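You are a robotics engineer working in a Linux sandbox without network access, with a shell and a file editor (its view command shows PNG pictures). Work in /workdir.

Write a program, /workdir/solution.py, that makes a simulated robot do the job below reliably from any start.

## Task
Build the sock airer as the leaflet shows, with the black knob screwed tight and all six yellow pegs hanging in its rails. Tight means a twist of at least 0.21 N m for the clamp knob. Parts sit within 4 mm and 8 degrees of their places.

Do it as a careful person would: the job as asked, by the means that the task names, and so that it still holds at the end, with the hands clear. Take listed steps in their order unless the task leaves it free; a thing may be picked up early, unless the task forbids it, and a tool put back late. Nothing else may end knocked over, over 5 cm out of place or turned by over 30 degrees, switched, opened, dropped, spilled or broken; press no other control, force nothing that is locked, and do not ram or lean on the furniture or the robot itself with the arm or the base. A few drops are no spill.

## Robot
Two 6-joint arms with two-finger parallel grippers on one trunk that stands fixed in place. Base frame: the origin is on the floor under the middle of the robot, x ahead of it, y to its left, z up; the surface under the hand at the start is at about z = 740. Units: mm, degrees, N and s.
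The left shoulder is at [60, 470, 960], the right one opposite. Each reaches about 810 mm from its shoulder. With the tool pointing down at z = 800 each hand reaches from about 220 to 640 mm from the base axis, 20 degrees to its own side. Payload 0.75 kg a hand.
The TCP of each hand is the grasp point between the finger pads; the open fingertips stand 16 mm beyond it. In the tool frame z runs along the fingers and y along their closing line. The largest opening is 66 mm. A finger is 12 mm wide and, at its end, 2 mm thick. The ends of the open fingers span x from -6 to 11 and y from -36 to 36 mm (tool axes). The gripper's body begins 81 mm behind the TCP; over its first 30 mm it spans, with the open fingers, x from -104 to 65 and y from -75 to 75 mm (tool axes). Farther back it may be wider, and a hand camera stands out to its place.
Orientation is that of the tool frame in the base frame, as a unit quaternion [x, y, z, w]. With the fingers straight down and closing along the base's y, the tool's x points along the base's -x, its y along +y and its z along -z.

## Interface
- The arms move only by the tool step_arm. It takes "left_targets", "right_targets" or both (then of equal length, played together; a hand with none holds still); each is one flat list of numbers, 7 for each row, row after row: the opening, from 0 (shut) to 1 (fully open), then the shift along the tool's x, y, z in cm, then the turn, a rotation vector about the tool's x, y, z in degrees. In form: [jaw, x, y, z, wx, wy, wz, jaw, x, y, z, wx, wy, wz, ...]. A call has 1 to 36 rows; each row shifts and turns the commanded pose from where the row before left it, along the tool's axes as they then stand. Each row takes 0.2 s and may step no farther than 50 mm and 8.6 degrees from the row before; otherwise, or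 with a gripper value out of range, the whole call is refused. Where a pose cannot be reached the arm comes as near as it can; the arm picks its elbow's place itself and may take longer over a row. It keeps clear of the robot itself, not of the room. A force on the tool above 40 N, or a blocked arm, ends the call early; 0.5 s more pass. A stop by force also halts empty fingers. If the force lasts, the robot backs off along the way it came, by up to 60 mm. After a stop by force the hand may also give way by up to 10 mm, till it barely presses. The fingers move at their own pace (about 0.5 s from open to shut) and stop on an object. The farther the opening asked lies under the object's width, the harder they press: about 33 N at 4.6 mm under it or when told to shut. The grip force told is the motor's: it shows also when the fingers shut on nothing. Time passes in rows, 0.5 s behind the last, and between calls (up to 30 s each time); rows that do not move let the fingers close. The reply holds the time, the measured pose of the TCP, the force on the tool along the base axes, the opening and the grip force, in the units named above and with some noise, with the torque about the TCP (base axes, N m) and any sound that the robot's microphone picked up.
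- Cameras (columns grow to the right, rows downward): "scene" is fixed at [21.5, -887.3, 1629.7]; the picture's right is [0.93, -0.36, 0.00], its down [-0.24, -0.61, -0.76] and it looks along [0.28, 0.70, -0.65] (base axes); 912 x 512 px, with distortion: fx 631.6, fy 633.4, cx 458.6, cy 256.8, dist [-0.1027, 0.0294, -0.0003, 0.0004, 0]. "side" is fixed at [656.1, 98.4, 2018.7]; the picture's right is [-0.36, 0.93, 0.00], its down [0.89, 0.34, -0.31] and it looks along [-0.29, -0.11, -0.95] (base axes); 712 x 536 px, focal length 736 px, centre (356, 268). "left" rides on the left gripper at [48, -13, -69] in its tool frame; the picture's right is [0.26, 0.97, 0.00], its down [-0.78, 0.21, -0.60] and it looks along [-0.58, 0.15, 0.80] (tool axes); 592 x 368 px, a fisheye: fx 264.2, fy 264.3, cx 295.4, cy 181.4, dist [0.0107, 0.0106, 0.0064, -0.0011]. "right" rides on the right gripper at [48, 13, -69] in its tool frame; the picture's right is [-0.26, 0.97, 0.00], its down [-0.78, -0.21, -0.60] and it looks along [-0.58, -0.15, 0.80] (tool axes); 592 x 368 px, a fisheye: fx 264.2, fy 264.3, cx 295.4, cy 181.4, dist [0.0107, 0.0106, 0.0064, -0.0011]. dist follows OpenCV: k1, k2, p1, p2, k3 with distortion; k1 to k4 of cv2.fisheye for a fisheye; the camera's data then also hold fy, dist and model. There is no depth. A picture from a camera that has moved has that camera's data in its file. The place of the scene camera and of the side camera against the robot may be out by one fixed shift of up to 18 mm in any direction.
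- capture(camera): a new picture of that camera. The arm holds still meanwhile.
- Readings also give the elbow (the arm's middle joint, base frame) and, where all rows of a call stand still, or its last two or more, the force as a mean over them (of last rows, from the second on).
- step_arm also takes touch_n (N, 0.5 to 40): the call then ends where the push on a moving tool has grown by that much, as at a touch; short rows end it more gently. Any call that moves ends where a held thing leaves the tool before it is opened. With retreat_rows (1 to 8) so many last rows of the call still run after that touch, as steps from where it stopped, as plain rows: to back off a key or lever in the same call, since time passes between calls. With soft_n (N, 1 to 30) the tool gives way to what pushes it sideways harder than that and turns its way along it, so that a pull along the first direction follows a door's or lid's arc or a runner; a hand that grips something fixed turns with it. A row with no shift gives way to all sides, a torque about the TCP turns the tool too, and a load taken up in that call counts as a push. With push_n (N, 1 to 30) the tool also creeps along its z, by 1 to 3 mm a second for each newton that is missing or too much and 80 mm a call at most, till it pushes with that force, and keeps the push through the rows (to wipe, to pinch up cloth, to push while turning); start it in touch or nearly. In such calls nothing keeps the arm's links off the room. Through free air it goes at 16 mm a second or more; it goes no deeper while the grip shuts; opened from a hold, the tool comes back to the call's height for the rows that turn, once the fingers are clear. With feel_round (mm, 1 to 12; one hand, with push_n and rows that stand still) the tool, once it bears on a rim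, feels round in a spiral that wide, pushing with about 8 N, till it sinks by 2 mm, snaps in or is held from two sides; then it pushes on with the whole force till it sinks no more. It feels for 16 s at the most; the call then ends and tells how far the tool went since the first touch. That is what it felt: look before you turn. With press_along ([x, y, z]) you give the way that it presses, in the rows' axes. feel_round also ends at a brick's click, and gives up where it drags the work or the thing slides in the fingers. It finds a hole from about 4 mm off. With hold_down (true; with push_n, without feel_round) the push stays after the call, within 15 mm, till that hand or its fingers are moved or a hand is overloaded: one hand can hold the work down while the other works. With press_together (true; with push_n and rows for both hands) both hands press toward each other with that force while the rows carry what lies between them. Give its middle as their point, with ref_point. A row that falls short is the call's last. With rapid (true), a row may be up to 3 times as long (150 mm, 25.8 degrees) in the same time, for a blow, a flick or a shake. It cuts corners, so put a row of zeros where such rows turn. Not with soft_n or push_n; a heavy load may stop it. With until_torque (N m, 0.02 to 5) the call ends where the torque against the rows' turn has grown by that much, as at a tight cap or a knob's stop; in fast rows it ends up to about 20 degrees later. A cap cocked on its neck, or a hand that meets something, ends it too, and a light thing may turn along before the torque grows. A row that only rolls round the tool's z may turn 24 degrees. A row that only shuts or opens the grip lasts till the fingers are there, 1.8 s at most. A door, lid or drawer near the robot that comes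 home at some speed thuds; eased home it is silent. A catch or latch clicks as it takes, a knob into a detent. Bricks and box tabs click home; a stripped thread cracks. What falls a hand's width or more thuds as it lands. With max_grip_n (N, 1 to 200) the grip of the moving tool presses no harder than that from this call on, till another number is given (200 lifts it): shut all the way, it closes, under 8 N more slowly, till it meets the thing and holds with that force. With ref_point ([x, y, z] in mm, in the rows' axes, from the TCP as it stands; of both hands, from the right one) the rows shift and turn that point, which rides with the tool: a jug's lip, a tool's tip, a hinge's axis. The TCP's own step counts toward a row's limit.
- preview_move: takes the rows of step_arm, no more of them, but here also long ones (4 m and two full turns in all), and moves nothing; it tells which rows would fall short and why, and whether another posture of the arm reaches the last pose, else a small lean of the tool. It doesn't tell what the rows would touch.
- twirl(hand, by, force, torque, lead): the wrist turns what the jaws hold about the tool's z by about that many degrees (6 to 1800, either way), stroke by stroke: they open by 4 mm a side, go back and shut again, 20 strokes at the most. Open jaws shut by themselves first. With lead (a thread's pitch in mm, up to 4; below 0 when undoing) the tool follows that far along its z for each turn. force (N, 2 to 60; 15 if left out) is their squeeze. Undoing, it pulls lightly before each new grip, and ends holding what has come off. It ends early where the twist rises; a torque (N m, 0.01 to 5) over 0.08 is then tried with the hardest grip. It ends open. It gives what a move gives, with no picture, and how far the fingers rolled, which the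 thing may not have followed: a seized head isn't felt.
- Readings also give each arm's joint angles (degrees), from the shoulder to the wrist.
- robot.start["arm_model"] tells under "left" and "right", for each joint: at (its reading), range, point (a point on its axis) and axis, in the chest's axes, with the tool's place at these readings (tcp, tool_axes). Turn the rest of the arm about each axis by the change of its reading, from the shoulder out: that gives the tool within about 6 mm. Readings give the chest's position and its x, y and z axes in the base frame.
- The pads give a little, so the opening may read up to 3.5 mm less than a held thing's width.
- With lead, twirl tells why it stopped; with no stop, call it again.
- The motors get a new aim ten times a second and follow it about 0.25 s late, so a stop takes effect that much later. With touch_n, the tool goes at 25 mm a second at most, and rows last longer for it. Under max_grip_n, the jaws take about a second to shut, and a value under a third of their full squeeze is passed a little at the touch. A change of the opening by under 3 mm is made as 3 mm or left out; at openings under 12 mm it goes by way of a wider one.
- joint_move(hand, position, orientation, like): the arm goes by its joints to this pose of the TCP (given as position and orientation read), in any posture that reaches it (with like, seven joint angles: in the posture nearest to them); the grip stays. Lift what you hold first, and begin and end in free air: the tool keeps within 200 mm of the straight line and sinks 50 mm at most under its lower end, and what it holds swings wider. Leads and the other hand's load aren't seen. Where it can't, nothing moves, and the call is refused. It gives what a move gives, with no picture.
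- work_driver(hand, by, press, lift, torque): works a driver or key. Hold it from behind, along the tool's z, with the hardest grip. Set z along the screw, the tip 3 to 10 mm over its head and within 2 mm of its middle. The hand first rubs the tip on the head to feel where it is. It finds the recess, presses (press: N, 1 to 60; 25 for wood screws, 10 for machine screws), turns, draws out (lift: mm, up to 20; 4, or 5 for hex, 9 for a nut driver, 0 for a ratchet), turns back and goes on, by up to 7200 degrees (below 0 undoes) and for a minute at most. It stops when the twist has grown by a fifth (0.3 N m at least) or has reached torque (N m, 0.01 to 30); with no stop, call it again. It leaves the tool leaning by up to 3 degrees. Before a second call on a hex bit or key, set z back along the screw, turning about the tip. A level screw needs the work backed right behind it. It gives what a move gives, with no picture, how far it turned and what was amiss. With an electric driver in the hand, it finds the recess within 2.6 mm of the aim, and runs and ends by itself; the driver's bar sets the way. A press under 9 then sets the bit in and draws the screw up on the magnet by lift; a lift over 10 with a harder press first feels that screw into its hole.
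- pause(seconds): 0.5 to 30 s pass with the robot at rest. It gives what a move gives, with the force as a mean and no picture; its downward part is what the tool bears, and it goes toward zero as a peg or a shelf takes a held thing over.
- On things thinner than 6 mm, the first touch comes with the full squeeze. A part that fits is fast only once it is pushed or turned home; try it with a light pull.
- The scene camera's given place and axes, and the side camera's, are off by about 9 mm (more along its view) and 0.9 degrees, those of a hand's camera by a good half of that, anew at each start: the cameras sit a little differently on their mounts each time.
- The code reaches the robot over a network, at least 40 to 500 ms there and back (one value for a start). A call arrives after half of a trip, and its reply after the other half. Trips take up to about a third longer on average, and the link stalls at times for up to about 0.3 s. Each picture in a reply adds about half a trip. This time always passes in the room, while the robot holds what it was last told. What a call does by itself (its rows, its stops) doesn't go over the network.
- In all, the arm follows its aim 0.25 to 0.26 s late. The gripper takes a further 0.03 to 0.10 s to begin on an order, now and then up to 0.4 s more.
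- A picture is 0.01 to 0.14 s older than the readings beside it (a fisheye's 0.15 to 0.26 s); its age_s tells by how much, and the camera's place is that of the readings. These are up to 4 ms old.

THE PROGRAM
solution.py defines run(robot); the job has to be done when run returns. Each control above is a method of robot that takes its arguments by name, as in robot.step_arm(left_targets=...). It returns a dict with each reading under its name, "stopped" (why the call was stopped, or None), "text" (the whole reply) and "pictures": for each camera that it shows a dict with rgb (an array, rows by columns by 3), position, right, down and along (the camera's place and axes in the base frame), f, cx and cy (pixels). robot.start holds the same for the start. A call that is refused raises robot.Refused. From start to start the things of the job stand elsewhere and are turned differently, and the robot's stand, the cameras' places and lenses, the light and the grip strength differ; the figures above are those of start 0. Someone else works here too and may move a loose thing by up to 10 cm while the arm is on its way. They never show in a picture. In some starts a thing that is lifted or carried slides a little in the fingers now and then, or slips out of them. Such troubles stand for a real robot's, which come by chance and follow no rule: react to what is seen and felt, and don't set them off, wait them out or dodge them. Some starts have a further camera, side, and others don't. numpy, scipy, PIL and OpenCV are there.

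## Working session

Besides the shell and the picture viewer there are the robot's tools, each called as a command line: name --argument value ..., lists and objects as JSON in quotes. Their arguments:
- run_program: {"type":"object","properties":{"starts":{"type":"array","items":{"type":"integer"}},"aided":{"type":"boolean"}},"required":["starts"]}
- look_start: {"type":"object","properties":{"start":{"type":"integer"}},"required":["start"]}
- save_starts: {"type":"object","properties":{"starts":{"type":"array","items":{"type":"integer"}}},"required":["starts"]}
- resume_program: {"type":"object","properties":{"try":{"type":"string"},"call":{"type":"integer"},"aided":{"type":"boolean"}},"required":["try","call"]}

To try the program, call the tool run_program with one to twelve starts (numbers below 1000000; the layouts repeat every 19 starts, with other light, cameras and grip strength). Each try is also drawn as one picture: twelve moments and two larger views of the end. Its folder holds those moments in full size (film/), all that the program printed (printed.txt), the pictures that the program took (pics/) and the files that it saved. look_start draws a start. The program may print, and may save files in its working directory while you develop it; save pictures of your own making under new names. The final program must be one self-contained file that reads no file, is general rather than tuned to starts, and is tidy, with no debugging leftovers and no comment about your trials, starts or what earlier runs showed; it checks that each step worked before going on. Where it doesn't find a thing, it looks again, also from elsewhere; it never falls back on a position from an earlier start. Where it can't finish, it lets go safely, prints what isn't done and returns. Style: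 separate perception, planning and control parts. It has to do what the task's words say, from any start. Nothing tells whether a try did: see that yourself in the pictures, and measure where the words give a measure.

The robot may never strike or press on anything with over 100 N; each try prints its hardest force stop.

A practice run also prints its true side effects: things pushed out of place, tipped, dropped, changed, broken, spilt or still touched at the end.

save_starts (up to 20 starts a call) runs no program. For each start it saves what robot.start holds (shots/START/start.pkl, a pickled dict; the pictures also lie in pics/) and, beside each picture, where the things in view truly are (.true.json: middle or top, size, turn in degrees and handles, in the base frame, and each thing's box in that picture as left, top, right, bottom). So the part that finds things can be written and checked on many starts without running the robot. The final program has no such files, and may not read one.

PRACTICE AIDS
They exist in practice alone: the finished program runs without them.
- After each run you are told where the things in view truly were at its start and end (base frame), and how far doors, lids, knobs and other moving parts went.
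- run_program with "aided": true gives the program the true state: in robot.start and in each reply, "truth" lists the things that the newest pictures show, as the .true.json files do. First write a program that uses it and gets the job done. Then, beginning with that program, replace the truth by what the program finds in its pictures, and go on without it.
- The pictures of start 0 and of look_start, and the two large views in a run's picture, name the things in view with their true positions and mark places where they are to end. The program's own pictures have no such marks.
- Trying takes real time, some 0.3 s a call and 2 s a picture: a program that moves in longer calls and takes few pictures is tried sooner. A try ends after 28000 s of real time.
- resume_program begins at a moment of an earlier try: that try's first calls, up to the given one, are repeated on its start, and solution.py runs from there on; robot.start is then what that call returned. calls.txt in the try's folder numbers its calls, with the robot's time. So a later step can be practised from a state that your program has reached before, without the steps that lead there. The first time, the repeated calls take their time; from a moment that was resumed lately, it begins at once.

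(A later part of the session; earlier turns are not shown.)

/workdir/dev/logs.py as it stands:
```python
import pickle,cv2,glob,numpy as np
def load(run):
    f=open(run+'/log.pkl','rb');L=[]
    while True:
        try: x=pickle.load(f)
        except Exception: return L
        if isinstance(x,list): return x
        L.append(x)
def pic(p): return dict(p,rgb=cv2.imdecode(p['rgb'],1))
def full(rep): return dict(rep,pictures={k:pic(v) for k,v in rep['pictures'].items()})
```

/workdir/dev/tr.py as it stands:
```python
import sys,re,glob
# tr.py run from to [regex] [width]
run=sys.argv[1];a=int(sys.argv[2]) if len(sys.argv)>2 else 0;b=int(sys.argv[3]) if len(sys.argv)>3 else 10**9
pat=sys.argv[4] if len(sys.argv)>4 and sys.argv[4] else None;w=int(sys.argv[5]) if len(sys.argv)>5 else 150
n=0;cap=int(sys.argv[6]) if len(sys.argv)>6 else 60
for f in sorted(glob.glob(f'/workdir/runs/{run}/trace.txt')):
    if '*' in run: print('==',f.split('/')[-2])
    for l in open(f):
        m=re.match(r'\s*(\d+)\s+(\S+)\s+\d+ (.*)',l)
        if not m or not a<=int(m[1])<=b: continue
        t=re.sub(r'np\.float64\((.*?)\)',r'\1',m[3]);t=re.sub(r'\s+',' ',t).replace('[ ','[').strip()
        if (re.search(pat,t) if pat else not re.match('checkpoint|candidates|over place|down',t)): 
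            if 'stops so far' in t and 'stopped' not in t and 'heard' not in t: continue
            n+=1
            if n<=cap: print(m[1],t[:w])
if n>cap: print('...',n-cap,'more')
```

```bash
cd /workdir; cat src/j_job.py; cat dev/rec.py; cat dev/lib.py; cat dev/build.py
```

```text
# ======================================================================================
# The job
# ======================================================================================

# Joint angles of the left arm and openings with which its camera sees the whole table; the right arm mirrors them.
SURVEY = [([-60, 0, 100, 5, 76, -53], 33), ([-56, 28, 62, 20, 75, -100], 66), ([-37, 41, 39, -14, 86, -135], 66),
          ([-29, 36, 45, 0, 86, -2], 12), ([-32, 35, 48, 11, 86, 134], 33), ([-11, 35, 46, 2, 99, 67], 66),
          ([15, 7, 90, -13, 90, 116], 50), ([-20, -21, 122, 11, 88, 51], 66)]
MOST_TROUBLES, MOST_STEPS = 14, 120


class Job:
    """Decides what to do next from what is known, and does it."""

    def __init__(self, robot):
        self.arms = {side: Arm(robot, side) for side in SIDES}
        self.models = {side: arm.model for side, arm in self.arms.items()}
        self.world, self.refusal = None, robot.Refused
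        self.seatings, self.relays = {}, collections.Counter()
        self.is_known = False

    def go(self, arm, joints):
        """Moves an empty hand; before anything is known of the table, it stays high over it."""
        if self.world:
            travel_to(arm, self.world, joints)
        else:
            unhindered(arm.follow([joints], learn=False))

    def sweep(self):
        """Pictures of the whole table from both hands."""
        views = []
        self.go(self.arms["right"], mirrored(PARKED, "right"))
        for side, arm in self.arms.items():
            for joints, opening in SURVEY[::1 if side == "left" else -1]:
                joints = mirrored(joints, side)
                if not self.world or Body(arm.model, opening).clearance(self.world.obstacles(), joints) > 12:
                    arm.jaw = opening / 66
                    self.go(arm, joints)
                    views.append(arm.look())
            self.go(arm, mirrored(PARKED, side))
        return views

    def close_ups(self, points):
        """Pictures of places on the table from several sides."""
        views = []
        for point in points:
            for side, joints in places_to_look_from(self.models, point, self.world.obstacles()):
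                arm = self.arm_for(side)
                arm.jaw = 1.0
                travel_to(arm, self.world, joints)
                views.append(arm.look())
        return views

    def take_stock(self):
        """Finds out where everything is. What is not found is looked for again from close by."""
        views = self.sweep()
        if self.world is None:
            calibrate(views)
            self.world = World([], None)
        world = self.world
        survey(views, world)
        if world.missing(KIT):
            points = sorted(world.ground.strangers(), key=lambda point: abs(point[1]))[:len(world.missing(KIT)) + 1]
            survey(views + self.close_ups(points + [part.middle() for part in stack_of(world.tower)[-1:]]), world)
        self.seatings.clear()

    def arm_for(self, side):
        """One arm, once the other is out of the way."""
        for other, arm in self.arms.items():
            if other != side:
                park(arm, self.world)
        return self.arms[side]

    def relay(self, move):
        arm = self.arm_for(move.side)
        pick(arm, self.world, move.thing, move.grasp)
        put_down(arm, self.world, move.goal)

    def slide(self, move):
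        slide_base(self.arm_for(move.side), self.world, move.thing, move.grasp, move.goal)

    def seat(self, move):
        arm = self.arm_for(move.side)
        pick(arm, self.world, move.thing, move.grasp)
        insert(arm, self.world, move.goal)

    def seating(self, index):
        """The cost of seating a part once its turn has come, for each arm and grasp."""
        if index not in self.seatings:
            self.seatings[index] = seating_costs(self.models, self.world.seats(index), self.world.foreseen(index)).min(0)
        return self.seatings[index]

    def relay_for(self, thing, index):
        """The best move of a loose part to a place where it hinders nothing and is handy when its turn comes."""
        world = self.world
        way = [] if world.tower else way_of_base(world.loose("base")[0].pose, world.site)[::2]
        later = world.foreseen(index).plus(*world.loose(), *[Thing("base", pose) for pose in way])
        move = best_relay(self.models, thing, self.seating(index), world.obstacles(), later)
        TRACE("relay for", thing.kind, index, thing.middle()[:2], move.cost, move.side, move.goal[:2, 3] if move.side else None)
        return move

    def pairs(self, kind):
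        """For the loose parts of a kind: the cost of seating each without a relay, the part, and its number."""
        world, indices = self.world, self.world.open_places(kind)
        pairs = pair_up(self.models, world.loose(kind), [self.seating(index) for index in indices], world.foreseen(indices[0]))
        return [(cost, thing, indices[k]) for cost, thing, k in pairs]

    def set_aside(self, thing, depth=0):
        move = self.relay_for(thing, next(index for _, other, index in self.pairs(thing.kind) if other is thing))
        if np.isfinite(move.cost):
            self.relay(move)
        else:
            self.free(thing, lambda obstacles: taking_costs(self.models, thing, obstacles).min(), depth)

    def free(self, thing, cost_among, depth=0):
        """Moves away the loose part that most hinders the handling of a thing, or else plans a skewed grip."""
        obstacles = self.world.obstacles()
        near = sorted((other for other in self.world.loose() if other is not thing and other.kind != "base"),
                      key=lambda other: other.distance(thing.middle()[None])[0])[:4]
        costs = [cost_among(obstacles.without(other)) for other in near]
        TRACE("free", thing.kind, [t.kind for t in near], np.array(costs))
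        if np.isinf(cost_among(obstacles.without(*near))):
            for thing.skew in (15, -15, 25, -25, 0):
                if thing.skew and np.isfinite(cost_among(obstacles.without(*near))):
                    return
            near = []
        if depth > 2 or not near:
            raise Trouble(f"no way to take the {thing.kind}")
        self.set_aside(near[int(np.argmin(costs))], depth + 1)

    def choose_site(self):
        world, base = self.world, self.world.loose("base")[0]
        loose = [thing for thing in world.loose() if thing is not base]
        fixed = world.obstacles().without(*world.loose())
        for site in rank_sites(self.models, base, loose, fixed)[:60:3]:
            if np.isfinite(best_slide(self.models, base, site, fixed).cost):
                return site
        raise Trouble("no room to build")

    def place_base(self):
        """One step toward having the base where both arms can work on it."""
        world, base = self.world, self.world.loose("base")[0]
        if world.site is None:
            world.site = self.choose_site()
            TRACE("site", base.pose[:2, 3], world.site[:2, 3], heading(world.site[:3, 0]))
        ways = base.pose @ symmetries("base")
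        distances, angles = gap(world.site, ways)
        if distances[0] < 12 and angles.min() < 12:
            base.pose = ways[angles.argmin()]
            world.tower[0] = base
            self.seatings.clear()
            return
        way = way_of_base(base.pose, world.site)[:, :2, 3]
        blockers = [thing for thing in world.loose() if thing is not base and lies_in_way(thing, way)]
        if blockers:
            return self.set_aside(min(blockers, key=lambda thing: taking_costs(self.models, thing, world.obstacles()).min()))
        move = best_slide(self.models, base, world.site, world.obstacles())
        TRACE("slide", move.cost, move.side)
        if np.isfinite(move.cost):
            self.slide(move)
        else:
            self.free(base, lambda obstacles: best_slide(self.models, base, world.site, obstacles).cost)

    def lay_out(self):
        """Moves a small part that would be hard to get at, or to hand over, once the rails are up."""
        pairs = [pair for kind in ("peg", "knob", "disc") if self.world.loose(kind) for pair in self.pairs(kind)]
        for cost, thing, index in sorted(pairs, key=lambda pair: -pair[0]):
            if cost > self.seating(index).min() + 3 * RELAY_COST and self.relays[index] < (3 if cost < DEAD_END else 6):
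                move = self.relay_for(thing, index)
                if move.cost < min(cost, DEAD_END):
                    self.relays[index] += 1
                    self.relay(move)
                    return True
        return False

    def add_part(self, kind):
        """One step toward having the next part of a kind in its seat."""
        world, models = self.world, self.models
        if KIT.index(kind) <= KIT.index("red rail") and self.lay_out():
            return
        obstacles, moves = world.obstacles(), []
        for _, thing, index in self.pairs(kind):
            seats = world.seats(index)
            costs = seating_costs(models, seats, obstacles.without(thing)) + taking_costs(models, thing, obstacles)
            moves.append((cheapest(costs, thing, seats), index))
        move, index = min(moves, key=lambda entry: entry[0].cost)
        TRACE("direct", kind, index, move.thing.middle()[:2], move.cost, move.side)
        if move.cost > self.seating(index).min() + 2 * RELAY_COST:
            relays = [(self.relay_for(other.thing, k), k) for other, k in moves if other is move or np.isinf(move.cost)]
            relay, k = min(relays, key=lambda entry: entry[0].cost)
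            if relay.cost + 2 * self.relays[k] < move.cost and self.relays[k] < 8:
                self.relays[k] += 1
                return self.relay(relay)
        if np.isfinite(move.cost):
            self.seat(move)
        else:
            self.free(move.thing, lambda others: taking_costs(models, move.thing, others).min())

    def screw(self):
        costs = {side: strain(arm.model, over_knob(arm, self.world, 15), 30) for side, arm in self.arms.items()}
        screw_knob(self.arm_for(min(costs, key=costs.get)), self.world)
        self.world.is_tight = True

    def undone(self):
        """The steps of the leaflet that are still to do."""
        world = self.world or World([], None)
        steps = [KIT[index] for index in world.open_places()]
        if not world.is_tight:
            steps.insert(len([step for step in steps if step != "peg"]), "tightening")
        return steps

    def step(self):
        step = self.undone()[0]
        if step == "tightening":
            self.screw()
        elif not self.world.loose(step):
            raise Trouble(f"the {step} is not to be seen")
        elif step == "base":
            self.place_base()
        else:
            self.add_part(step)

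    def clear_hands(self):
        for arm in self.arms.values() if self.world else ():
            empty_hand(arm, self.world)
            park(arm, self.world)

    def leave(self):
        """Gets both hands clear; a hand that cannot put its load down properly just opens."""
        for arm in self.arms.values() if self.world else ():
            for action in (empty_hand, drop_load, park):
                try:
                    action(arm, self.world)
                except (Trouble, self.refusal) as trouble:
                    print("Trouble:", trouble)

    def build(self):
        """Does step after step. After any trouble, and at the end, it frees the hands and looks over the table again."""
        troubles = 0
        for _ in range(MOST_STEPS):
            CHECK(self)
            try:
                if not self.is_known:
                    self.clear_hands()
                    self.take_stock()
                    self.is_known = True
                elif self.undone():
                    self.step()
                    self.is_known = bool(self.undone())
                else:
                    break
            except Rethink as news:
                TRACE("RETHINK", str(news))
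            except (Trouble, self.refusal) as trouble:
                print("Trouble:", trouble)
                TRACE("TROUBLE", str(trouble), [f.name for f in _tb.extract_tb(trouble.__traceback__)][2:])
                troubles, self.is_known = troubles + 1, False
                if troubles > MOST_TROUBLES:
                    break


def run(robot):
    job = Job(robot)
    job.build()
    job.leave()
    print("Not done: " + ", ".join(job.undone()) if job.undone() else "The airer is built.")

# ---- dev only: recorder -------------------------------------------------------------
import pickle as _pk, time as _tm, traceback as _tb, os as _os, sys as _sys, io as _io
np.set_printoptions(suppress=True, linewidth=200, precision=2)
cv2.setNumThreads(1)
class _Stream:
    def __init__(s): s.f = open("log.pkl", "wb")
    def append(s, x): _pk.dump(x, s.f); s.f.flush()
class Recorder:
    now = None
    def __init__(s, robot, first=0):
        s._r = robot; s.start = robot.start; s.Refused = robot.Refused; s.calls = first; s.time = robot.start.get("time")
        s.log = _Stream(); s.log.append(("start", {}, s._strip(robot.start))); s.trace = open("trace.txt", "w", buffering=1); s.shots = 0; Recorder.now = s
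    def _strip(s, rep):
        out = dict(rep)
        out["pictures"] = {k: dict(v, rgb=cv2.imencode(".png", v["rgb"], [cv2.IMWRITE_PNG_COMPRESSION, 1])[1]) for k, v in rep.get("pictures", {}).items()}
        return out
    def note(s, tag, **kw): s.log.append(("note", dict(kw, tag=tag), None))
    def __getattr__(s, name):
        if name.startswith("__"): raise AttributeError(name)
        def call(**kw):
            s.calls += 1
            try: rep = getattr(s._r, name)(**kw)
            except s.Refused as e:
                s.log.append((name, kw, str(e))); TRACE("REFUSED", name, str(e)); raise
            s.time = rep.get("time", s.time)
            extra = [l for l in rep["text"].split("\n") if not l.startswith(("time", "left", "right", "chest", "stops so far"))]
            if extra and name != "capture": TRACE("says", name, extra)
            s.log.append((name, kw, s._strip(rep))); return rep
        return call
    def save(s): s.log.f.close()
def _draw(v, things, sc=2, gamma=.8):
    im = cv2.resize((255 * (v.image[..., ::-1] / 255) ** gamma).astype(np.uint8), None, fx=sc, fy=sc, interpolation=cv2.INTER_CUBIC)
    for t in things:
        s = EdgeSamples.of(v, t, things)
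        if len(s.points) < 2: continue
        s.match(1)
        for p, o, w in zip(s.pixels, s.offsets, s.weights): cv2.circle(im, tuple(np.round(((p + .5) * sc - .5) * 16).astype(int)), int(7 * sc), (255, 0, 255) if w > 0 and abs(o) < .9 else (255, 255, 0), -1, cv2.LINE_AA, 4)
    return im[::-1, ::-1].copy()
def TRACE(*a, view=None, things=()):
    r = Recorder.now
    if r is None: return
    tag = ""
    if view is not None:
        r.shots += 1; tag = " [v%03d]" % r.shots; cv2.imwrite("v%03d.jpg" % r.shots, _draw(view, list(things)), [cv2.IMWRITE_JPEG_QUALITY, 88])
        r.note("view", n=r.shots, call=r.calls, camera=view.camera.copy(), tool=view.tool.copy(), joints=view.joints, opening=view.opening, side=view.model.side, errors=view.model.errors.copy(), things=[(t.kind, t.pose.copy()) for t in things])
    print("%4d %6.1f %4.0f" % (r.calls, r.time, _tm.process_time()), *("%.2f" % x if isinstance(x, float) else x for x in a), tag, file=r.trace)
class _P(_pk.Pickler):
    def persistent_id(s, o):
        if isinstance(o, Recorder): return "robot"
        if o is Recorder.now.Refused: return "refused"
        if isinstance(o, np.ndarray) and o.shape == (368, 592, 3): return "rgb"
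        if isinstance(o, Ground):
            if not hasattr(o, "path"):
                o.path = _os.path.abspath("ground%d.pkl" % Recorder.now.calls); _pk.dump(o.__dict__, open(o.path, "wb"))
            return "ground:" + o.path
        if isinstance(o, Shape): return "shape:" + next(k for k, v in SHAPES.items() if v is o)
        if isinstance(o, type) and globals().get(o.__name__) is o: return "class:" + o.__name__
class _U(_pk.Unpickler):
    def persistent_load(s, p):
        if p == "refused": return Recorder.now.Refused if Recorder.now else KeyError
        if p == "rgb": return np.zeros((368, 592, 3), np.uint8)
        if p.startswith("ground:"):
            g = Ground.__new__(Ground); g.__dict__.update(_pk.load(open(p[7:], "rb"))); return g
        return Recorder.now if p == "robot" else SHAPES[p[6:]] if p.startswith("shape:") else globals()[p[6:]]
    def find_class(s, m, n): return globals()[n] if m == "__main__" else super().find_class(m, n)
def CHECK(state):
    r = Recorder.now; _P(open("cp%d.pkl" % r.calls, "wb")).dump(state); TRACE("checkpoint", r.calls)
def RESTORE(path): return _U(open(path, "rb")).load()
def shoulder_torque(arm):
    return float(np.cross((arm.reading[:3, 3] - SHOULDERS[arm.side]) / 1000, arm.force) @ -turn("z", arm.joints[0])[:3, 1])
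import sys,glob,pickle,time,json
sys.path[:0]=['/workdir/dev','/workdir']
exec(compile(''.join(open(f).read() for f in sorted(glob.glob('/workdir/src/*.py'))),'/workdir/all.py','exec'))
open('/workdir/all.py','w').write(''.join(open(f).read() for f in sorted(glob.glob('/workdir/src/*.py'))))
def TRACE(*a,**k): pass
def CHECK(*a): pass
from logs import load,full,pic
from mont import mont
np.set_printoptions(suppress=True,linewidth=220,precision=2)
cv2.setNumThreads(1)
KIND={'airer base':'base','airer post':'post','square hub':'hub','white rail':'white rail','red rail':'red rail','sock peg':'peg','round clamp disc':'disc','clamp knob':'knob','peg block':'peg block','post block':'post block','roller cover':'cover'}
def tcp(rep,h): return pose_of(Rotation.from_quat(rep[h+'_orientation']).as_matrix(),rep[h+'_position'])
def campose(p): return pose_of(Rotation.from_matrix(np.c_[p['right'],p['down'],p['along']]).as_matrix(),p['position'])
def survey_views(run,use_cam=True):
    L=load(run);models={h:ArmModel(h) for h in SIDES};views=[];st=L[0][2];truth={}
    rm={h:inverse(tcp(st,h))@campose(st['pictures'][h]) for h in SIDES}
    for n,k,r in L:
        if isinstance(r,dict):
            for t in r.get('truth',[]): truth.setdefault((t['name'],round(t['centre'][0]/8),round(t['centre'][1]/8)),t)
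        if n in('step_arm','start'): last=r
        if n=='capture':
            h=k['camera'];p=pic(r['pictures'][h]);T=campose(p)@inverse(rm[h]) if use_cam else tcp(last,h)
            views.append(View(p,models[h],solve_joints(SHOULDERS[h],T),last[h+'_width']))
    return models,views,list(truth.values())
def truth_things(truth):
    return [Thing(KIND[t['name']],shift(*t['centre'][:2],t['foot_top_z'][0])@turn('z',t['yaw'])) for t in truth if t['name'] in KIND and t['tilt']<5]
def draw(v,things,sc=2,gamma=.8,match=False):
    im=cv2.resize((255*(v.image[...,::-1]/255)**gamma).astype(np.uint8),None,fx=sc,fy=sc,interpolation=cv2.INTER_CUBIC)
    for t in things:
        s=EdgeSamples.of(v,t,things)
        if len(s.points)<2: continue
        s.match(1)
        for p,o,w in zip(s.pixels,s.offsets,s.weights): cv2.circle(im,tuple(np.round(((p+.5)*sc-.5)*16).astype(int)),int(6*sc),(255,0,255) if w>0 and abs(o)<.9 or not match else (255,255,0),-1,cv2.LINE_AA,4)
    return im[::-1,::-1].copy()
def calibrated(run):
    models,views,truth=survey_views(run);e,c,th=pickle.load(open('/workdir/dev/cal7.pkl','rb'))[run]
    for h in SIDES: models[h].errors=e[h].copy()
    for v,cc in zip(views,c): v.place(cc);v.mask_fingers()
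    return models,views,[Thing(k,p) for k,p in th],truth
def compare(things,truth):
    tt=[t for t in truth if t['name'] in KIND];A=[];B=[]
    for t in things:
        if t.kind in('base','hub','disc','red rail','white rail','post block'):
            c=[x for x in tt if KIND[x['name']]==t.kind]
            if c: A.append(t.middle()[:2]);B.append(c[0]['centre'][:2])
    A=np.array(A);B=np.array(B);a=A-A.mean(0);b=B-B.mean(0);th=np.degrees(np.arctan2((a[:,0]*b[:,1]-a[:,1]*b[:,0]).sum(),(a*b).sum()))
    G=shift(*B.mean(0))@turn('z',th)@shift(*-A.mean(0));out=[]
    for t in things:
        c=[x for x in tt if KIND[x['name']]==t.kind];m=carry(G,t.middle()[None])[0]
        if not c: continue
        x=min(c,key=lambda x:length(m[:2]-x['centre'][:2]));p=360/len(symmetries(t.kind));dy=(heading((G@t.pose)[:3,0])-x['yaw']+p/2)%p-p/2
        e=length(m[:2]-x['centre'][:2])
        if e>2.5 or (p>20 and abs(dy)>7) or (t.pose[2,2]<.9)!=(x['tilt']>20): out.append(f"{t.kind} {e:.1f}mm {dy:.0f}deg up{t.pose[2,2]:.1f}/{x['tilt']}")
    return f'n={len(things)} gauge {B.mean(0)-A.mean(0)} {th:.1f}',out
def topview(g,things):
    im=np.zeros(g.heights.shape+(3,),np.uint8);im[g.table]=(0,80,0);hm=cv2.applyColorMap(np.clip(g.heights*.9,0,255).astype(np.uint8),cv2.COLORMAP_JET);im[g.heights>0]=hm[g.heights>0]
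    im=cv2.resize(im,None,fx=3,fy=3,interpolation=cv2.INTER_NEAREST)
    for t in things:
        for h in t.hulls(): cv2.polylines(im,[cv2.convexHull((((h[:,:2]-g.origin)/g.step+.5)*3)[:,::-1].astype(np.int32))],True,(255,255,255))
    return im[::-1,::-1].copy()
import re
def watch_views(run):
    tags={int(m[2]):int(m[1]) for l in open(run+'/trace.txt') for m in [re.match(r'\s*(\d+).* watch .*\[v(\d+)\]',l)] if m}
    L=load(run)
    for n,k,r in L:
        if n=='capture': p=r['pictures'][k['camera']]
        if n=='note' and k['tag']=='view' and k['n'] in tags:
            m=ArmModel(k['side']);m.errors=k['errors'];v=View(pic(p),m,k['joints'],k['opening']);th=[Thing(*t) for t in k['things']];held=None
            last=th[-1]
            if len(th)>1 and last.distance(carry(k['tool'],PAD[None]))[0]<1 and k['opening']<np.max(GRIPS[last.kind][2])+2:
                held=th.pop();held.pose=v.tool@inverse(k['tool'])@held.pose;v.hidden|=v.covered_by(held.hulls())
            tower={}
            for t in th:
                if t.kind=='peg':
                    i=min(range(7,13),key=lambda i:length((tower[HOLDERS[i]].pose@within_holder(i))[:3,3]-t.pose[:3,3]))
                else: i=KIT.index(t.kind)
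                tower[i]=t
            yield k['n'],tags[k['n']],v,tower,held
def crop(v,things,point,sc=4,r=(60,50)):
    im=draw(v,things,sc,.8,True);p=v.project(point[None])[0];h,w=im.shape[:2];x,y=int(w-p[0]*sc),int(h-p[1]*sc)
    im=cv2.copyMakeBorder(im,400,400,400,400,0);return im[400+y-r[1]*sc:400+y+r[1]*sc,400+x-r[0]*sc:400+x+r[0]*sc].copy()
def logged_views(run):
    L=load(run);out={}
    for n,k,r in L:
        if n=='capture': p=pic(r['pictures'][k['camera']])
        if n=='note' and k['tag']=='view':
            m=ArmModel(k['side']);m.errors=k['errors'];out[k['n']]=(View(p,m,k['joints'],k['opening']),[Thing(*t) for t in k['things']],k)
    return out
import io as _io
class _U(pickle.Unpickler):
    def persistent_load(s,p):
        if p=='refused': return KeyError
        if p=='rgb': return np.zeros((368,592,3),np.uint8)
        if p.startswith('ground:'):
            g=Ground.__new__(Ground);g.__dict__.update(pickle.load(open(p[7:],'rb')));return g
        return None if p=='robot' else SHAPES[p[6:]] if p.startswith('shape:') else globals()[p[6:]]
    def find_class(s,m,n): return globals()[n] if m=='__main__' else super().find_class(m,n)
def restore(run,call): return _U(open(f'{run}/cp{call}.pkl','rb')).load()
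def checkpoints(run): return sorted(int(re.search(r'cp(\d+)',f)[1]) for f in glob.glob(run+'/cp*.pkl'))
def views_between(run,a,b,models,L=None):
    L=L or load(run);st=L[0][2];rm={h:inverse(tcp(st,h))@campose(st['pictures'][h]) for h in SIDES};c=0;out=[];last=st
    for n,k,r in L[1:]:
        if n=='note': continue
        c+=1
        if n=='capture':
            if a<c<=b:
                h=k['camera'];p=pic(r['pictures'][h]);v=View(p,models[h],solve_joints(SHOULDERS[h],campose(p)@inverse(rm[h])),last[h+'_width']);v.call=c;out.append(v)
        elif isinstance(r,dict): last=r
    return out
"""build.py dev [run call] [extra.py] | final"""
import sys,glob,re
src=''.join(open(f).read() for f in sorted(glob.glob('/workdir/src/*.py')))
if sys.argv[1]=='final':
    src=''.join(l for l in src.splitlines(True) if not re.match(r'\s*(TRACE|CHECK)\(',l))
    open('/workdir/solution.py','w').write(src)
else:
    a=sys.argv[2:];extra=open(a.pop()).read() if a and a[-1].endswith('.py') else ''
    cp=repr(f'/workdir/runs/{a[0]}/cp{a[1]}.pkl') if a else None
    open('/workdir/solution.py','w').write(src+open('/workdir/dev/rec.py').read()+f'''
def main(job):
    job.build(); job.leave()
    print("Not done: " + ", ".join(job.undone()) if job.undone() else "The airer is built.")
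{extra}
def run(robot):
    import resource
    r = Recorder(robot, {a[1] if a else 0})
    try: main(RESTORE({cp}) if {cp} else Job(r))
    except Exception: print(_tb.format_exc()[-700:]); TRACE(_tb.format_exc())
    finally: r.save(); print("cpu", round(_tm.process_time()), "MB", resource.getrusage(0).ru_maxrss >> 10, "calls", r.calls, "t", r.time)
''')
```

```bash
cd /workdir; export OMP_NUM_THREADS=1; for s in 1 3 5 8 9 14; do echo "== $s"; python dev/tr.py runs/032_start$s 0 2000 "SEATED|TROUBLE|RETHINK|KNOB" 110 30 | awk '{$2="";$3=""; print}' | tr '\n' ';' | sed 's/SEATED //g; s/  */ /g'; echo; done
```

```text
== 1

== 3

== 5

== 8

== 9

== 14
```

```bash
cd /workdir; cat dev/tr.py; ls runs | tail -12; df -h /workdir | tail -1; du -sh runs
```

```text
import sys,re,glob
# tr.py run from to [regex] [width]
run=sys.argv[1];a=int(sys.argv[2]) if len(sys.argv)>2 else 0;b=int(sys.argv[3]) if len(sys.argv)>3 else 10**9
pat=sys.argv[4] if len(sys.argv)>4 and sys.argv[4] else None;w=int(sys.argv[5]) if len(sys.argv)>5 else 150
n=0;cap=int(sys.argv[6]) if len(sys.argv)>6 else 60
for f in sorted(glob.glob(f'/workdir/runs/{run}/trace.txt')):
    if '*' in run: print('==',f.split('/')[-2])
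    for l in open(f):
        m=re.match(r'\s*(\d+)\s+(\S+)\s+\d+ (.*)',l)
        if not m or not a<=int(m[1])<=b: continue
        t=re.sub(r'np\.float64\((.*?)\)',r'\1',m[3]);t=re.sub(r'\s+',' ',t).replace('[ ','[').strip()
        if (re.search(pat,t) if pat else not re.match('checkpoint|candidates|over place|down',t)): 
            if 'stops so far' in t and 'stopped' not in t and 'heard' not in t: continue
            n+=1
            if n<=cap: print(m[1],t[:w])
if n>cap: print('...',n-cap,'more')
028_start2
029_start2
030_start2
031_start2
032_start0
032_start1
032_start10
032_start14
032_start3
032_start5
032_start8
032_start9
/dev/vda        252G  5.5G   76G   7% /
3.2G	runs
```

```bash
cd /workdir; export OMP_NUM_THREADS=1; for s in 1 3 5 8 9 14; do echo "== $s"; python dev/tr.py 032_start$s 0 2000 "SEATED|TROUBLE|RETHINK|KNOB" 60 30 | tr '\n' ';' | sed 's/SEATED //g; s/  */ /g'; echo; done
```

```text
== 1
121 post -0.40 0.62 [v017];143 hub 0.30 0.76 [v025];169 white rail 1.59 0.72 [v033];193 red rail 0.19 0.69 [v041];217 disc -0.40 0.59 [v049];234 knob 6.70 0.55 [v055];285 KNOB 0.35 0.29 0.56;311 peg 0.49 0.69 [v064];341 peg 0.12 0.71 [v070];362 peg -0.40 0.65 [v075];405 peg 3.18 0.74 [v082];408 RETHINK the peg lies differently;453 peg 0.40 0.69 [v091];456 RETHINK the peg lies differently;486 peg 1.21 0.75 [v097];545 peg 3.52 0.77 [v103];545 TROUBLE the peg is stuck above its seat ['add_part', 'seat',;610 TROUBLE the peg is not to be seen [];
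== 3
128 post -0.19 0.57 [v017];131 RETHINK the peg lies differently;134 RETHINK the peg lies differently;172 hub 0.22 0.76 [v030];195 white rail 1.76 0.75 [v037];220 red rail 0.04 0.70 [v045];242 disc -0.35 0.63 [v053];271 knob 7.07 0.55 [v064];321 KNOB 0.37 0.04 0.56;346 peg 3.21 0.74 [v073];370 peg -0.69 0.76 [v078];397 peg 0.99 0.65 [v083];421 peg 0.19 0.74 [v089];450 peg 1.01 0.65 [v094];476 peg 0.58 0.71 [v100];
== 5
151 post 0.39 0.60 [v023];187 hub -0.31 0.61 [v033];210 white rail 0.27 0.80 [v040];231 red rail 3.53 0.56 [v047];231 TROUBLE the red rail is stuck above its seat ['add_part', 's;290 disc -0.22 0.76 [v054];311 knob 6.95 0.48 [v061];359 KNOB 0.34 0.69 0.55;384 peg 0.01 0.70 [v070];409 peg -0.25 0.70 [v076];464 peg -0.45 0.65 [v088];510 peg -0.20 0.73 [v097];534 peg -0.43 0.61 [v103];576 peg 0.28 0.79 [v112];
== 8
181 post 0.76 0.58 [v029];233 hub 0.82 0.66 [v043];256 white rail 0.79 0.84 [v051];280 red rail -0.61 0.75 [v059];303 disc -0.13 0.76 [v067];319 knob 7.07 0.42 [v073];366 KNOB 0.37 0.48 0.56;390 peg 3.14 0.74 [v082];415 peg -0.31 0.56 [v088];439 peg 0.07 0.65 [v093];462 peg -0.60 0.63 [v098];487 peg -0.29 0.73 [v104];490 RETHINK the peg lies differently;493 RETHINK the peg lies differently;496 RETHINK the peg lies differently;520 peg 1.26 0.73 [v113];
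== 9
106 post -0.17 0.55 [v013];126 hub 0.10 0.85 [v020];152 white rail 1.10 0.74 [v028];175 red rail -0.28 0.82 [v036];179 RETHINK the disc lies differently;199 disc -0.13 0.73 [v044];218 knob 6.74 0.60 [v051];278 KNOB 0.27 0.28 0.60;301 peg 0.93 0.71 [v060];338 peg 0.11 0.76 [v067];370 peg -0.97 0.70 [v073];393 peg -0.40 0.74 [v079];413 peg -0.33 0.62 [v084];444 peg -0.51 0.78 [v090];502 peg 8.02 0.43 [v095];502 TROUBLE the peg is stuck above its seat ['add_part', 'seat',;571 peg 0.02 0.46 [v101];612 RETHINK the peg lies differently;637 peg -0.24 0.49 [v107];641 RETHINK the peg lies differently;645 RETHINK the peg lies differently;649 RETHINK the peg lies differently;653 RETHINK the peg lies differently;657 RETHINK the peg lies differently;661 RETHINK the peg lies differently;665 RETHINK the peg lies differently;669 RETHINK the peg lies differently;673 RETHINK the peg lies differently;677 RETHINK the peg lies differently;681 RETHINK the peg lies differently;... 38 more;
== 14
136 post 0.46 0.60 [v020];139 RETHINK the peg lies differently;206 hub -0.19 0.73 [v037];230 white rail 1.20 0.75 [v045];254 red rail -0.10 0.73 [v053];276 disc 0.20 0.67 [v060];304 knob 11.18 0.50 [v071];304 TROUBLE the knob is stuck above its seat ['add_part', 'seat';388 KNOB 0.38 0.63 0.59;413 peg 0.10 0.74 [v079];445 peg -0.56 0.76 [v085];473 peg 0.62 0.67 [v091];500 peg 1.29 0.71 [v097];526 peg -0.17 0.70 [v103];531 RETHINK the peg lies differently;534 RETHINK the peg lies differently;574 peg 0.42 0.78 [v114];
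```

```bash
cd /workdir; export OMP_NUM_THREADS=1; python dev/tr.py 032_start9 440 720 "SEATED|TROUBLE|RETHINK|in seat|stock|look at|direct|lowered|RESULT" 150 70
```

```text
440 lowered [-0.88 -0.81 0.08 -0.1 0.2 -0.06] [3.5 5.2 4.6]
444 SEATED peg -0.51 0.78 [v090]
480 in seat 6 0.68 0.54 0.72
480 in seat 7 0.74 0.52 0.76
480 in seat 8 1.11 0.54 0.79
480 in seat 9 0.50 0.50 0.56
480 in seat 10 4.22 0.57 0.49
480 in seat 11 2.87 0.41 0.93
480 in seat 12 0.22 0.51 0.61
480 stock [0, 1, 2, 3, 4, 5, 6, 7, 8, 9, 11, 12] [] [('peg', [180.0, 57.0, 922.0], 161, 1.0)]
480 direct peg 10 [179.7 56.67] 3.28 left
484 look at peg 0.63 [-0.04 -4.36 -0.21 0.01 -0.01 -0.15] [v091]
497 RESULT peg 10 0 True left [-73. 14. 86. -3. 81. 128.]
498 lowered [-0.23 0.66 2.49 0.09 -0.08 0.07] [-0.8 -1.2 7. ]
502 SEATED peg 8.02 0.43 [v095]
502 TROUBLE the peg is stuck above its seat ['add_part', 'seat', 'insert']
539 in seat 6 1.47 0.52 0.74
539 in seat 7 0.43 0.61 0.82
539 in seat 8 3.12 0.55 0.77
539 in seat 9 1.11 0.52 0.51
539 in seat 10 3.60 0.59 0.53
539 in seat 11 0.91 0.62 0.94
539 in seat 12 -0.22 0.69 0.60
539 stock [0, 1, 2, 3, 4, 5, 6, 7, 8, 9, 11, 12] [] [('peg', [182.0, 59.0, 921.0], 161, 1.0)]
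539 direct peg 10 [181.72 58.59] 3.28 left
543 look at peg 0.69 [0.07 -2.87 -0.04 0.01 0. -2.33] [v096]
566 RESULT peg 10 0 True left [-73. 13. 87. -3. 82. 129.]
567 lowered [0.69 0.6 1.18 0.09 -0.15 -0.32] [0.9 -1.9 4.2]
571 SEATED peg 0.02 0.46 [v101]
608 in seat 6 0.00 0.44 0.72
608 in seat 7 2.68 0.46 0.82
608 in seat 8 3.52 0.38 0.81
608 in seat 9 4.08 0.51 0.49
608 in seat 10 3.90 0.53 0.52
608 in seat 11 0.38 0.44 0.93
608 in seat 12 -0.06 0.50 0.63
608 stock [0, 1, 2, 3, 4, 5, 6, 7, 11, 12] [] [('peg', [337.0, -12.0, 922.0], 160, 1.0), ('peg', [225.0, 43.0, 922.0], 151, 1.0), ('peg', [180.0, 63.0, 92
608 direct peg 10 [224.89 42.99] 3.32 left
612 look at peg 0.56 [-2.52 -0.09 0.08 -0.09 -0.02 95.33] [v102]
612 RETHINK the peg lies differently
612 direct peg 10 [180.32 63.37] 3.28 left
615 look at peg 0.62 [-0.4 -2.58 -0.24 -0.01 -0.03 2.76] [v103]
632 RESULT peg 10 0 True left [-73. 14. 86. -3. 83. 133.]
633 lowered [-0.78 0.34 1.69 0.06 0.17 0.29] [1.2 -1.2 4. ]
637 SEATED peg -0.24 0.49 [v107]
637 direct peg 9 [227.16 41.8 ] 3.61 left
641 look at peg 0.46 [-0.55 0.56 -0.09 -0.01 -0.08 84.96] [v108]
641 RETHINK the peg lies differently
641 direct peg 9 [227.88 42.11] 3.37 left
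645 look at peg 0.58 [-0.83 3.85 -0.04 0.03 0.01 90.98] [v109]
645 RETHINK the peg lies differently
645 direct peg 9 [229.03 45.87] 3.61 left
649 look at peg 0.48 [-3.87 0.69 -0.13 -0.02 -0.04 92.15] [v110]
649 RETHINK the peg lies differently
649 direct peg 9 [226.6 42.75] 3.36 left
653 look at peg 0.64 [-0.88 -4.2 0.09 0.02 -0. 87.65] [v111]
653 RETHINK the peg lies differently
653 direct peg 9 [229.22 46.16] 3.62 left
657 look at peg 0.48 [4.59 -0.71 -0.31 0.02 0.04 92.03] [v112]
657 RETHINK the peg lies differently
657 direct peg 9 [226.43 42.42] 3.37 left
661 look at peg 0.61 [1. 4.49 0.03 -0.01 0.01 87.95] [v113]
661 RETHINK the peg lies differently
661 direct peg 9 [229.3 46.02] 3.67 left
665 look at peg 0.56 [-3.84 0.91 -0.11 -0.03 -0.04 91.59] [v114]
665 RETHINK the peg lies differently
665 direct peg 9 [226.69 43.04] 3.37 left
669 look at peg 0.65 [-1.01 -3.9 -0.05 -0. -0.01 89.05] [v115]
669 RETHINK the peg lies differently
669 direct peg 9 [229.34 46.08] 3.72 left
... 36 more
```

```bash
cd /workdir; export OMP_NUM_THREADS=1; for d in runs/032_start* runs/024_start* runs/031*; do echo -n "$d: "; grep -a "gripped" $d/trace.txt | grep -aE "peg|post" | awk '{printf "%s %s/%s; ", substr($5,1,2), $6, $7}' | sed 's/\.00//g; s/0\//\//g'; echo; done; python dev/tr.py "032_start*" 0 2000 "look at peg" 200 400 | awk '{print $5, $(NF-1)}' | tr -d ']' | awk '{ if ($2>40 || $2<-40) f++; else n++ } END {print n, f}'
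```

```text
runs/032_start0: pe 16.8/18; pe 18.9/20; po 17.1/18; 
runs/032_start1: pe 19.1/20; pe 16.9/18; po 17.1/18; pe 16.9/18; pe 18.9/20; pe 18.9/20; pe 16.9/18; pe 16.9/18; pe 16.9/18; pe 16.8/18; 
runs/032_start10: po 17/18; pe 18.9/20; 
runs/032_start14: pe 17/18; pe 19/20; po 17/18; po 17/18; pe 17/18; pe 17/18; pe 17/18; pe 17/18; pe 16.8/18; pe 19/20; pe 17/18; 
runs/032_start3: pe 17.2/18; pe 17.2/18; pe 17.2/18; po 17.2/18; pe 17.2/18; pe 17.2/18; pe 17.2/18; pe 17.2/18; pe 19.1/20; pe 17.2/18; pe 19.1/20; 
runs/032_start5: pe 16.7/18; pe 16.7/18; pe 17/18; po 17/18; pe 17/18; pe 17/18; pe 17/18; pe 17/18; pe 17/18; pe 17/18; pe 17/18; 
runs/032_start8: pe 16.7/18; pe 17.1/18; pe 18.9/18; pe 17.1/18; pe 17.1/18; po 17.1/18; pe 18.9/20; pe 17.1/18; pe 17.1/18; pe 17.1/18; pe 16.7/18; pe 16.7/18; pe 17.1/18; 
runs/032_start9: pe 17/18; po 17.3/18; pe 17/18; pe 17/18; pe 19/20; pe 19/20; pe 19/20; pe 17/18; pe 17/18; pe 17/18; pe 17.3/18; pe 17/18; pe 17.3/18; pe 17/18; 
runs/024_start2: pe 19.1/20; pe 17.2/18; po 17.2/18; pe 18.7/20; pe 17.2/18; pe 17.2/18; pe 17.2/18; pe 17.2/18; pe 17.2/18; pe 17.2/18; 
runs/024_start4: pe 17.2/18; po 17.2/18; pe 16.8/18; pe 17.2/18; pe 16.8/18; pe 16.8/18; pe 18.7/20; pe 16.8/18; pe 16.8/18; pe 16.8/18; pe 17.2/18; pe 16.8/18; pe 18.7/20; pe 18.7/20; pe 19.1/20; pe 18.7/20; 
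runs/024_start8: pe 16.7/18; pe 17.1/18; pe 17.1/20; pe 18.9/20; po 17.1/18; po 17.1/18; po 17.1/18; po 17.1/18; po 22.9/18; po 17.1/18; pe 17.1/18; pe 17.1/18; pe 17.1/18; pe 17.1/18; pe 17.1/18; pe 17.4/18; pe 18.9/20; pe 18.9/20; 
runs/031_start2: pe 17.2/18; 
80 74
```

```bash
cd /workdir; export OMP_NUM_THREADS=1; python dev/tr.py 032_start9 218 280 "stroke|tighten|KNOB" 100 40; python dev/tr.py 032_start1 230 290 "stroke|tighten|KNOB" 100 40;  python dev/tr.py 032_start1 540 700 "in seat|stock|TROUBLE|still|candidates" 170 40
```

```text
229 stroke None 29.60 149.40 [-0.35 -0.05 0.05] [0.04 0.27 0.89]
233 stroke None 30.60 149.50 [-0.19 -0.15 0.06] [-0.28 1.22 0.86]
237 stroke None 30.90 149.59 [0.17 0.21 0.03] [0.07 0.09 -0.35]
241 stroke None 29.90 149.20 [0.08 0.09 0.03] [0.22 0.69 -0.99]
245 stroke None 30.30 149.50 [0.09 -0.06 0.03] [0.18 0.02 -1.1 ]
249 stroke None 30.90 149.58 [-0.14 0.03 0.07] [0.47 0.68 -1.28]
253 stroke None 30.90 149.49 [0.21 0.21 0.04] [0.13 0.29 -1.21]
258 stroke stopped in row 8 (left hand): the torque grew by the amount asked; the commanded pose is now 
262 tighten -57.41 0.03 0.04
263 tighten -55.51 0.28 0.04
264 tighten -52.22 0.28 0.04
265 tighten -49.20 0.25 0.04
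266 tighten -46.01 0.19 0.04
267 tighten -43.01 0.19 0.04
268 tighten -39.90 0.24 0.04
269 tighten -37.21 0.26 0.04
270 tighten -34.41 0.24 0.04
271 tighten -31.39 0.30 0.04
272 tighten -28.21 0.29 0.04
273 tighten -25.10 0.22 0.04
274 tighten -22.20 0.31 0.04
275 tighten -19.69 0.31 0.04
278 KNOB 0.27 0.28 0.60
244 stroke None 29.60 149.39 [-0.19 -0.07 0.07] [-0.89 -0.16 -1.58]
248 stroke None 30.20 149.31 [0.12 -0.19 0.05] [-0.72 -0.34 -0.84]
252 stroke None 30.40 149.41 [-0.12 0.03 0.06] [-1.33 -0.07 -1.08]
256 stroke None 29.60 149.50 [-0.05 -0.11 0.09] [-1.33 -0.12 -0.51]
260 stroke None 30.10 149.70 [0.07 0. 0.06] [-1.26 -0.4 -1.06]
264 stroke None 31.00 149.50 [-0.35 -0.07 0.03] [-1.14 -0.25 -1.05]
268 stroke None 30.60 149.40 [-0.13 -0.1 0.01] [-1.19 -0.54 -0.89]
273 stroke stopped in row 9 (right hand): the torque grew by the amount asked; the commanded pose is now
277 tighten -57.49 0.11 0.06
278 tighten -55.39 0.26 0.06
279 tighten -52.19 0.32 0.06
280 tighten -49.59 0.37 0.06
281 tighten -46.89 0.37 0.06
282 tighten -43.89 0.41 0.06
285 KNOB 0.35 0.29 0.56
545 TROUBLE the peg is stuck above its seat ['add_part', 'seat', 'insert']
581 in seat 6 2.08 0.50 0.82
581 in seat 7 0.58 0.41 0.82
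581 in seat 8 2.88 0.48 0.76
581 in seat 9 0.33 0.41 0.47
581 in seat 9 0.33 0.41 0.47
581 in seat 10 2.78 0.41 0.53
581 in seat 10 2.78 0.41 0.53
581 in seat 11 3.51 0.47 0.77
581 in seat 12 -0.74 0.34 0.76
581 still there [('peg block', 0.66), ('post block', 0.74), ('cover', 0.63), ('peg', 0.48)]
581 candidates peg []
581 candidates peg []
581 stock [0, 1, 2, 3, 4, 5, 6, 7, 8, 12] ['peg', 'peg', 'peg'] []
610 candidates base [([331.0, -18.0], 0.92, 0.23), ([630.0, 192.0], 0.75, 0.15), ([323.0, 8.0], 0.75, 0.15), ([645.0, 214.0], 0.73, 0.15)]
610 in seat 6 0.52 0.42 0.85
610 in seat 7 0.99 0.51 0.95
610 in seat 8 0.16 0.50 0.93
610 in seat 9 0.54 0.37 0.44
610 in seat 9 0.54 0.37 0.44
610 in seat 10 2.34 0.42 0.45
610 in seat 10 2.34 0.42 0.45
610 in seat 11 2.28 0.52 0.79
610 in seat 12 0.81 0.46 0.68
610 still there [('peg block', 0.62), ('post block', 0.68), ('cover', 0.54)]
610 candidates peg []
610 candidates peg []
610 stock [0, 1, 2, 3, 4, 5, 6, 7, 8, 11, 12] ['peg', 'peg'] []
610 TROUBLE the peg is not to be seen []
646 in seat 6 1.57 0.63 0.79
646 in seat 7 1.52 0.56 0.77
646 in seat 8 1.25 0.50 0.81
646 in seat 9 1.42 0.55 0.46
646 in seat 10 1.80 0.50 0.60
646 in seat 11 1.39 0.53 0.84
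646 in seat 12 0.10 0.41 0.74
646 still there [('peg block', 0.65), ('post block', 0.71), ('cover', 0.57)]
646 stock [0, 1, 2, 3, 4, 5, 6, 7, 8, 9, 10, 11, 12] [] []
```

```bash
cd /workdir; export OMP_NUM_THREADS=1; for s in 1 3 5 8 9 14; do echo == $s; grep -a -B30 "KNOB" runs/032_start$s/trace.txt | grep -aE "watch|tighten" | awk '{if ($4=="tighten") printf "%s:%s ", $5, $6; else {sub(/.*\] \[/,"["); }}' ; echo; grep -a -B60 KNOB runs/032_start$s/trace.txt | grep -a watch | tail -2 | cut -c 17-130; done; ls runs/032_start9 | grep -v "^v\|^cp\|^ground"; cat runs/032_start9/printed.txt | tail -5
```

```text
== 1
-57.49:0.11 -55.39:0.26 -52.19:0.32 -49.59:0.37 -46.89:0.37 -43.89:0.41 
 watch 843.76 0.58 [ 0.16 -0.3   1.66] [ 166.51  166.63  167.31  166.18 -103.59]  [v057]
 watch 1188.94 0.73 [-1.29  0.79  0.74] [ 157.87  157.99  158.49  157.8  -111.95]  [v058]
== 3
-56.91:0.04 -55.49:0.27 -52.70:0.33 -49.59:0.31 -46.79:0.41 
 watch 888.15 0.59 [-0.35 -0.56  1.91] [ 149.41  150.14  149.51  150.51 -119.61]  [v066]
 watch 1081.94 0.76 [0.62 0.49 2.05] [ 141.07  141.81  141.44  141.74 -127.97]  [v067]
== 5
-57.40:0.03 -55.30:0.27 -52.51:0.39 
 watch 1187.55 0.73 [ 0.32  0.15 -0.26] [ 59.65  59.77  60.92  60.32 152.34]  [v063]
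 watch 1096.04 0.83 [0.52 0.48 0.01] [ 48.81  48.93  49.94  49.77 140.44]  [v064]
== 8
-57.10:0.04 -55.70:0.43 
 watch 826.98 0.73 [0.44 0.65 0.4 ] [ 60.25  60.42  60.7   60.12 150.34]  [v075]
 watch 711.58 0.80 [0.65 0.35 0.35] [ 53.7   53.87  54.15  53.72 143.14]  [v076]
== 9
-57.41:0.03 -55.51:0.28 -52.22:0.28 -49.20:0.25 -46.01:0.19 -43.01:0.19 -39.90:0.24 -37.21:0.26 -34.41:0.24 -31.39:0.30 -28.21:0.29 -25.10:0.22 -22.20:0.31 -19.69:0.31 
 watch 1322.77 0.73 [ 1.08 -0.66 -0.09] [ 164.93  164.68  165.23  165.69 -105.81]  [v053]
 watch 1004.05 0.78 [ 0.13 -1.14  0.19] [ 157.17  156.92  157.49  157.26 -112.9 ]  [v054]
== 14
-58.01:0.24 -55.81:0.42 
 watch 706.90 0.67 [ 0.27 -0.11  0.3 ] [ 61.5   60.73  61.22  60.99 150.63]  [v073]
 watch 810.15 0.78 [0.43 0.72 1.24] [ 55.89  55.12  55.62  55.16 144.98]  [v074]
calls.txt
film
film.png
log.pkl
pics
printed.txt
solution.py
trace.txt
Trouble: the peg is stuck above its seat
The airer is built.
cpu 164 MB 301 calls 985 t 2575.2
```

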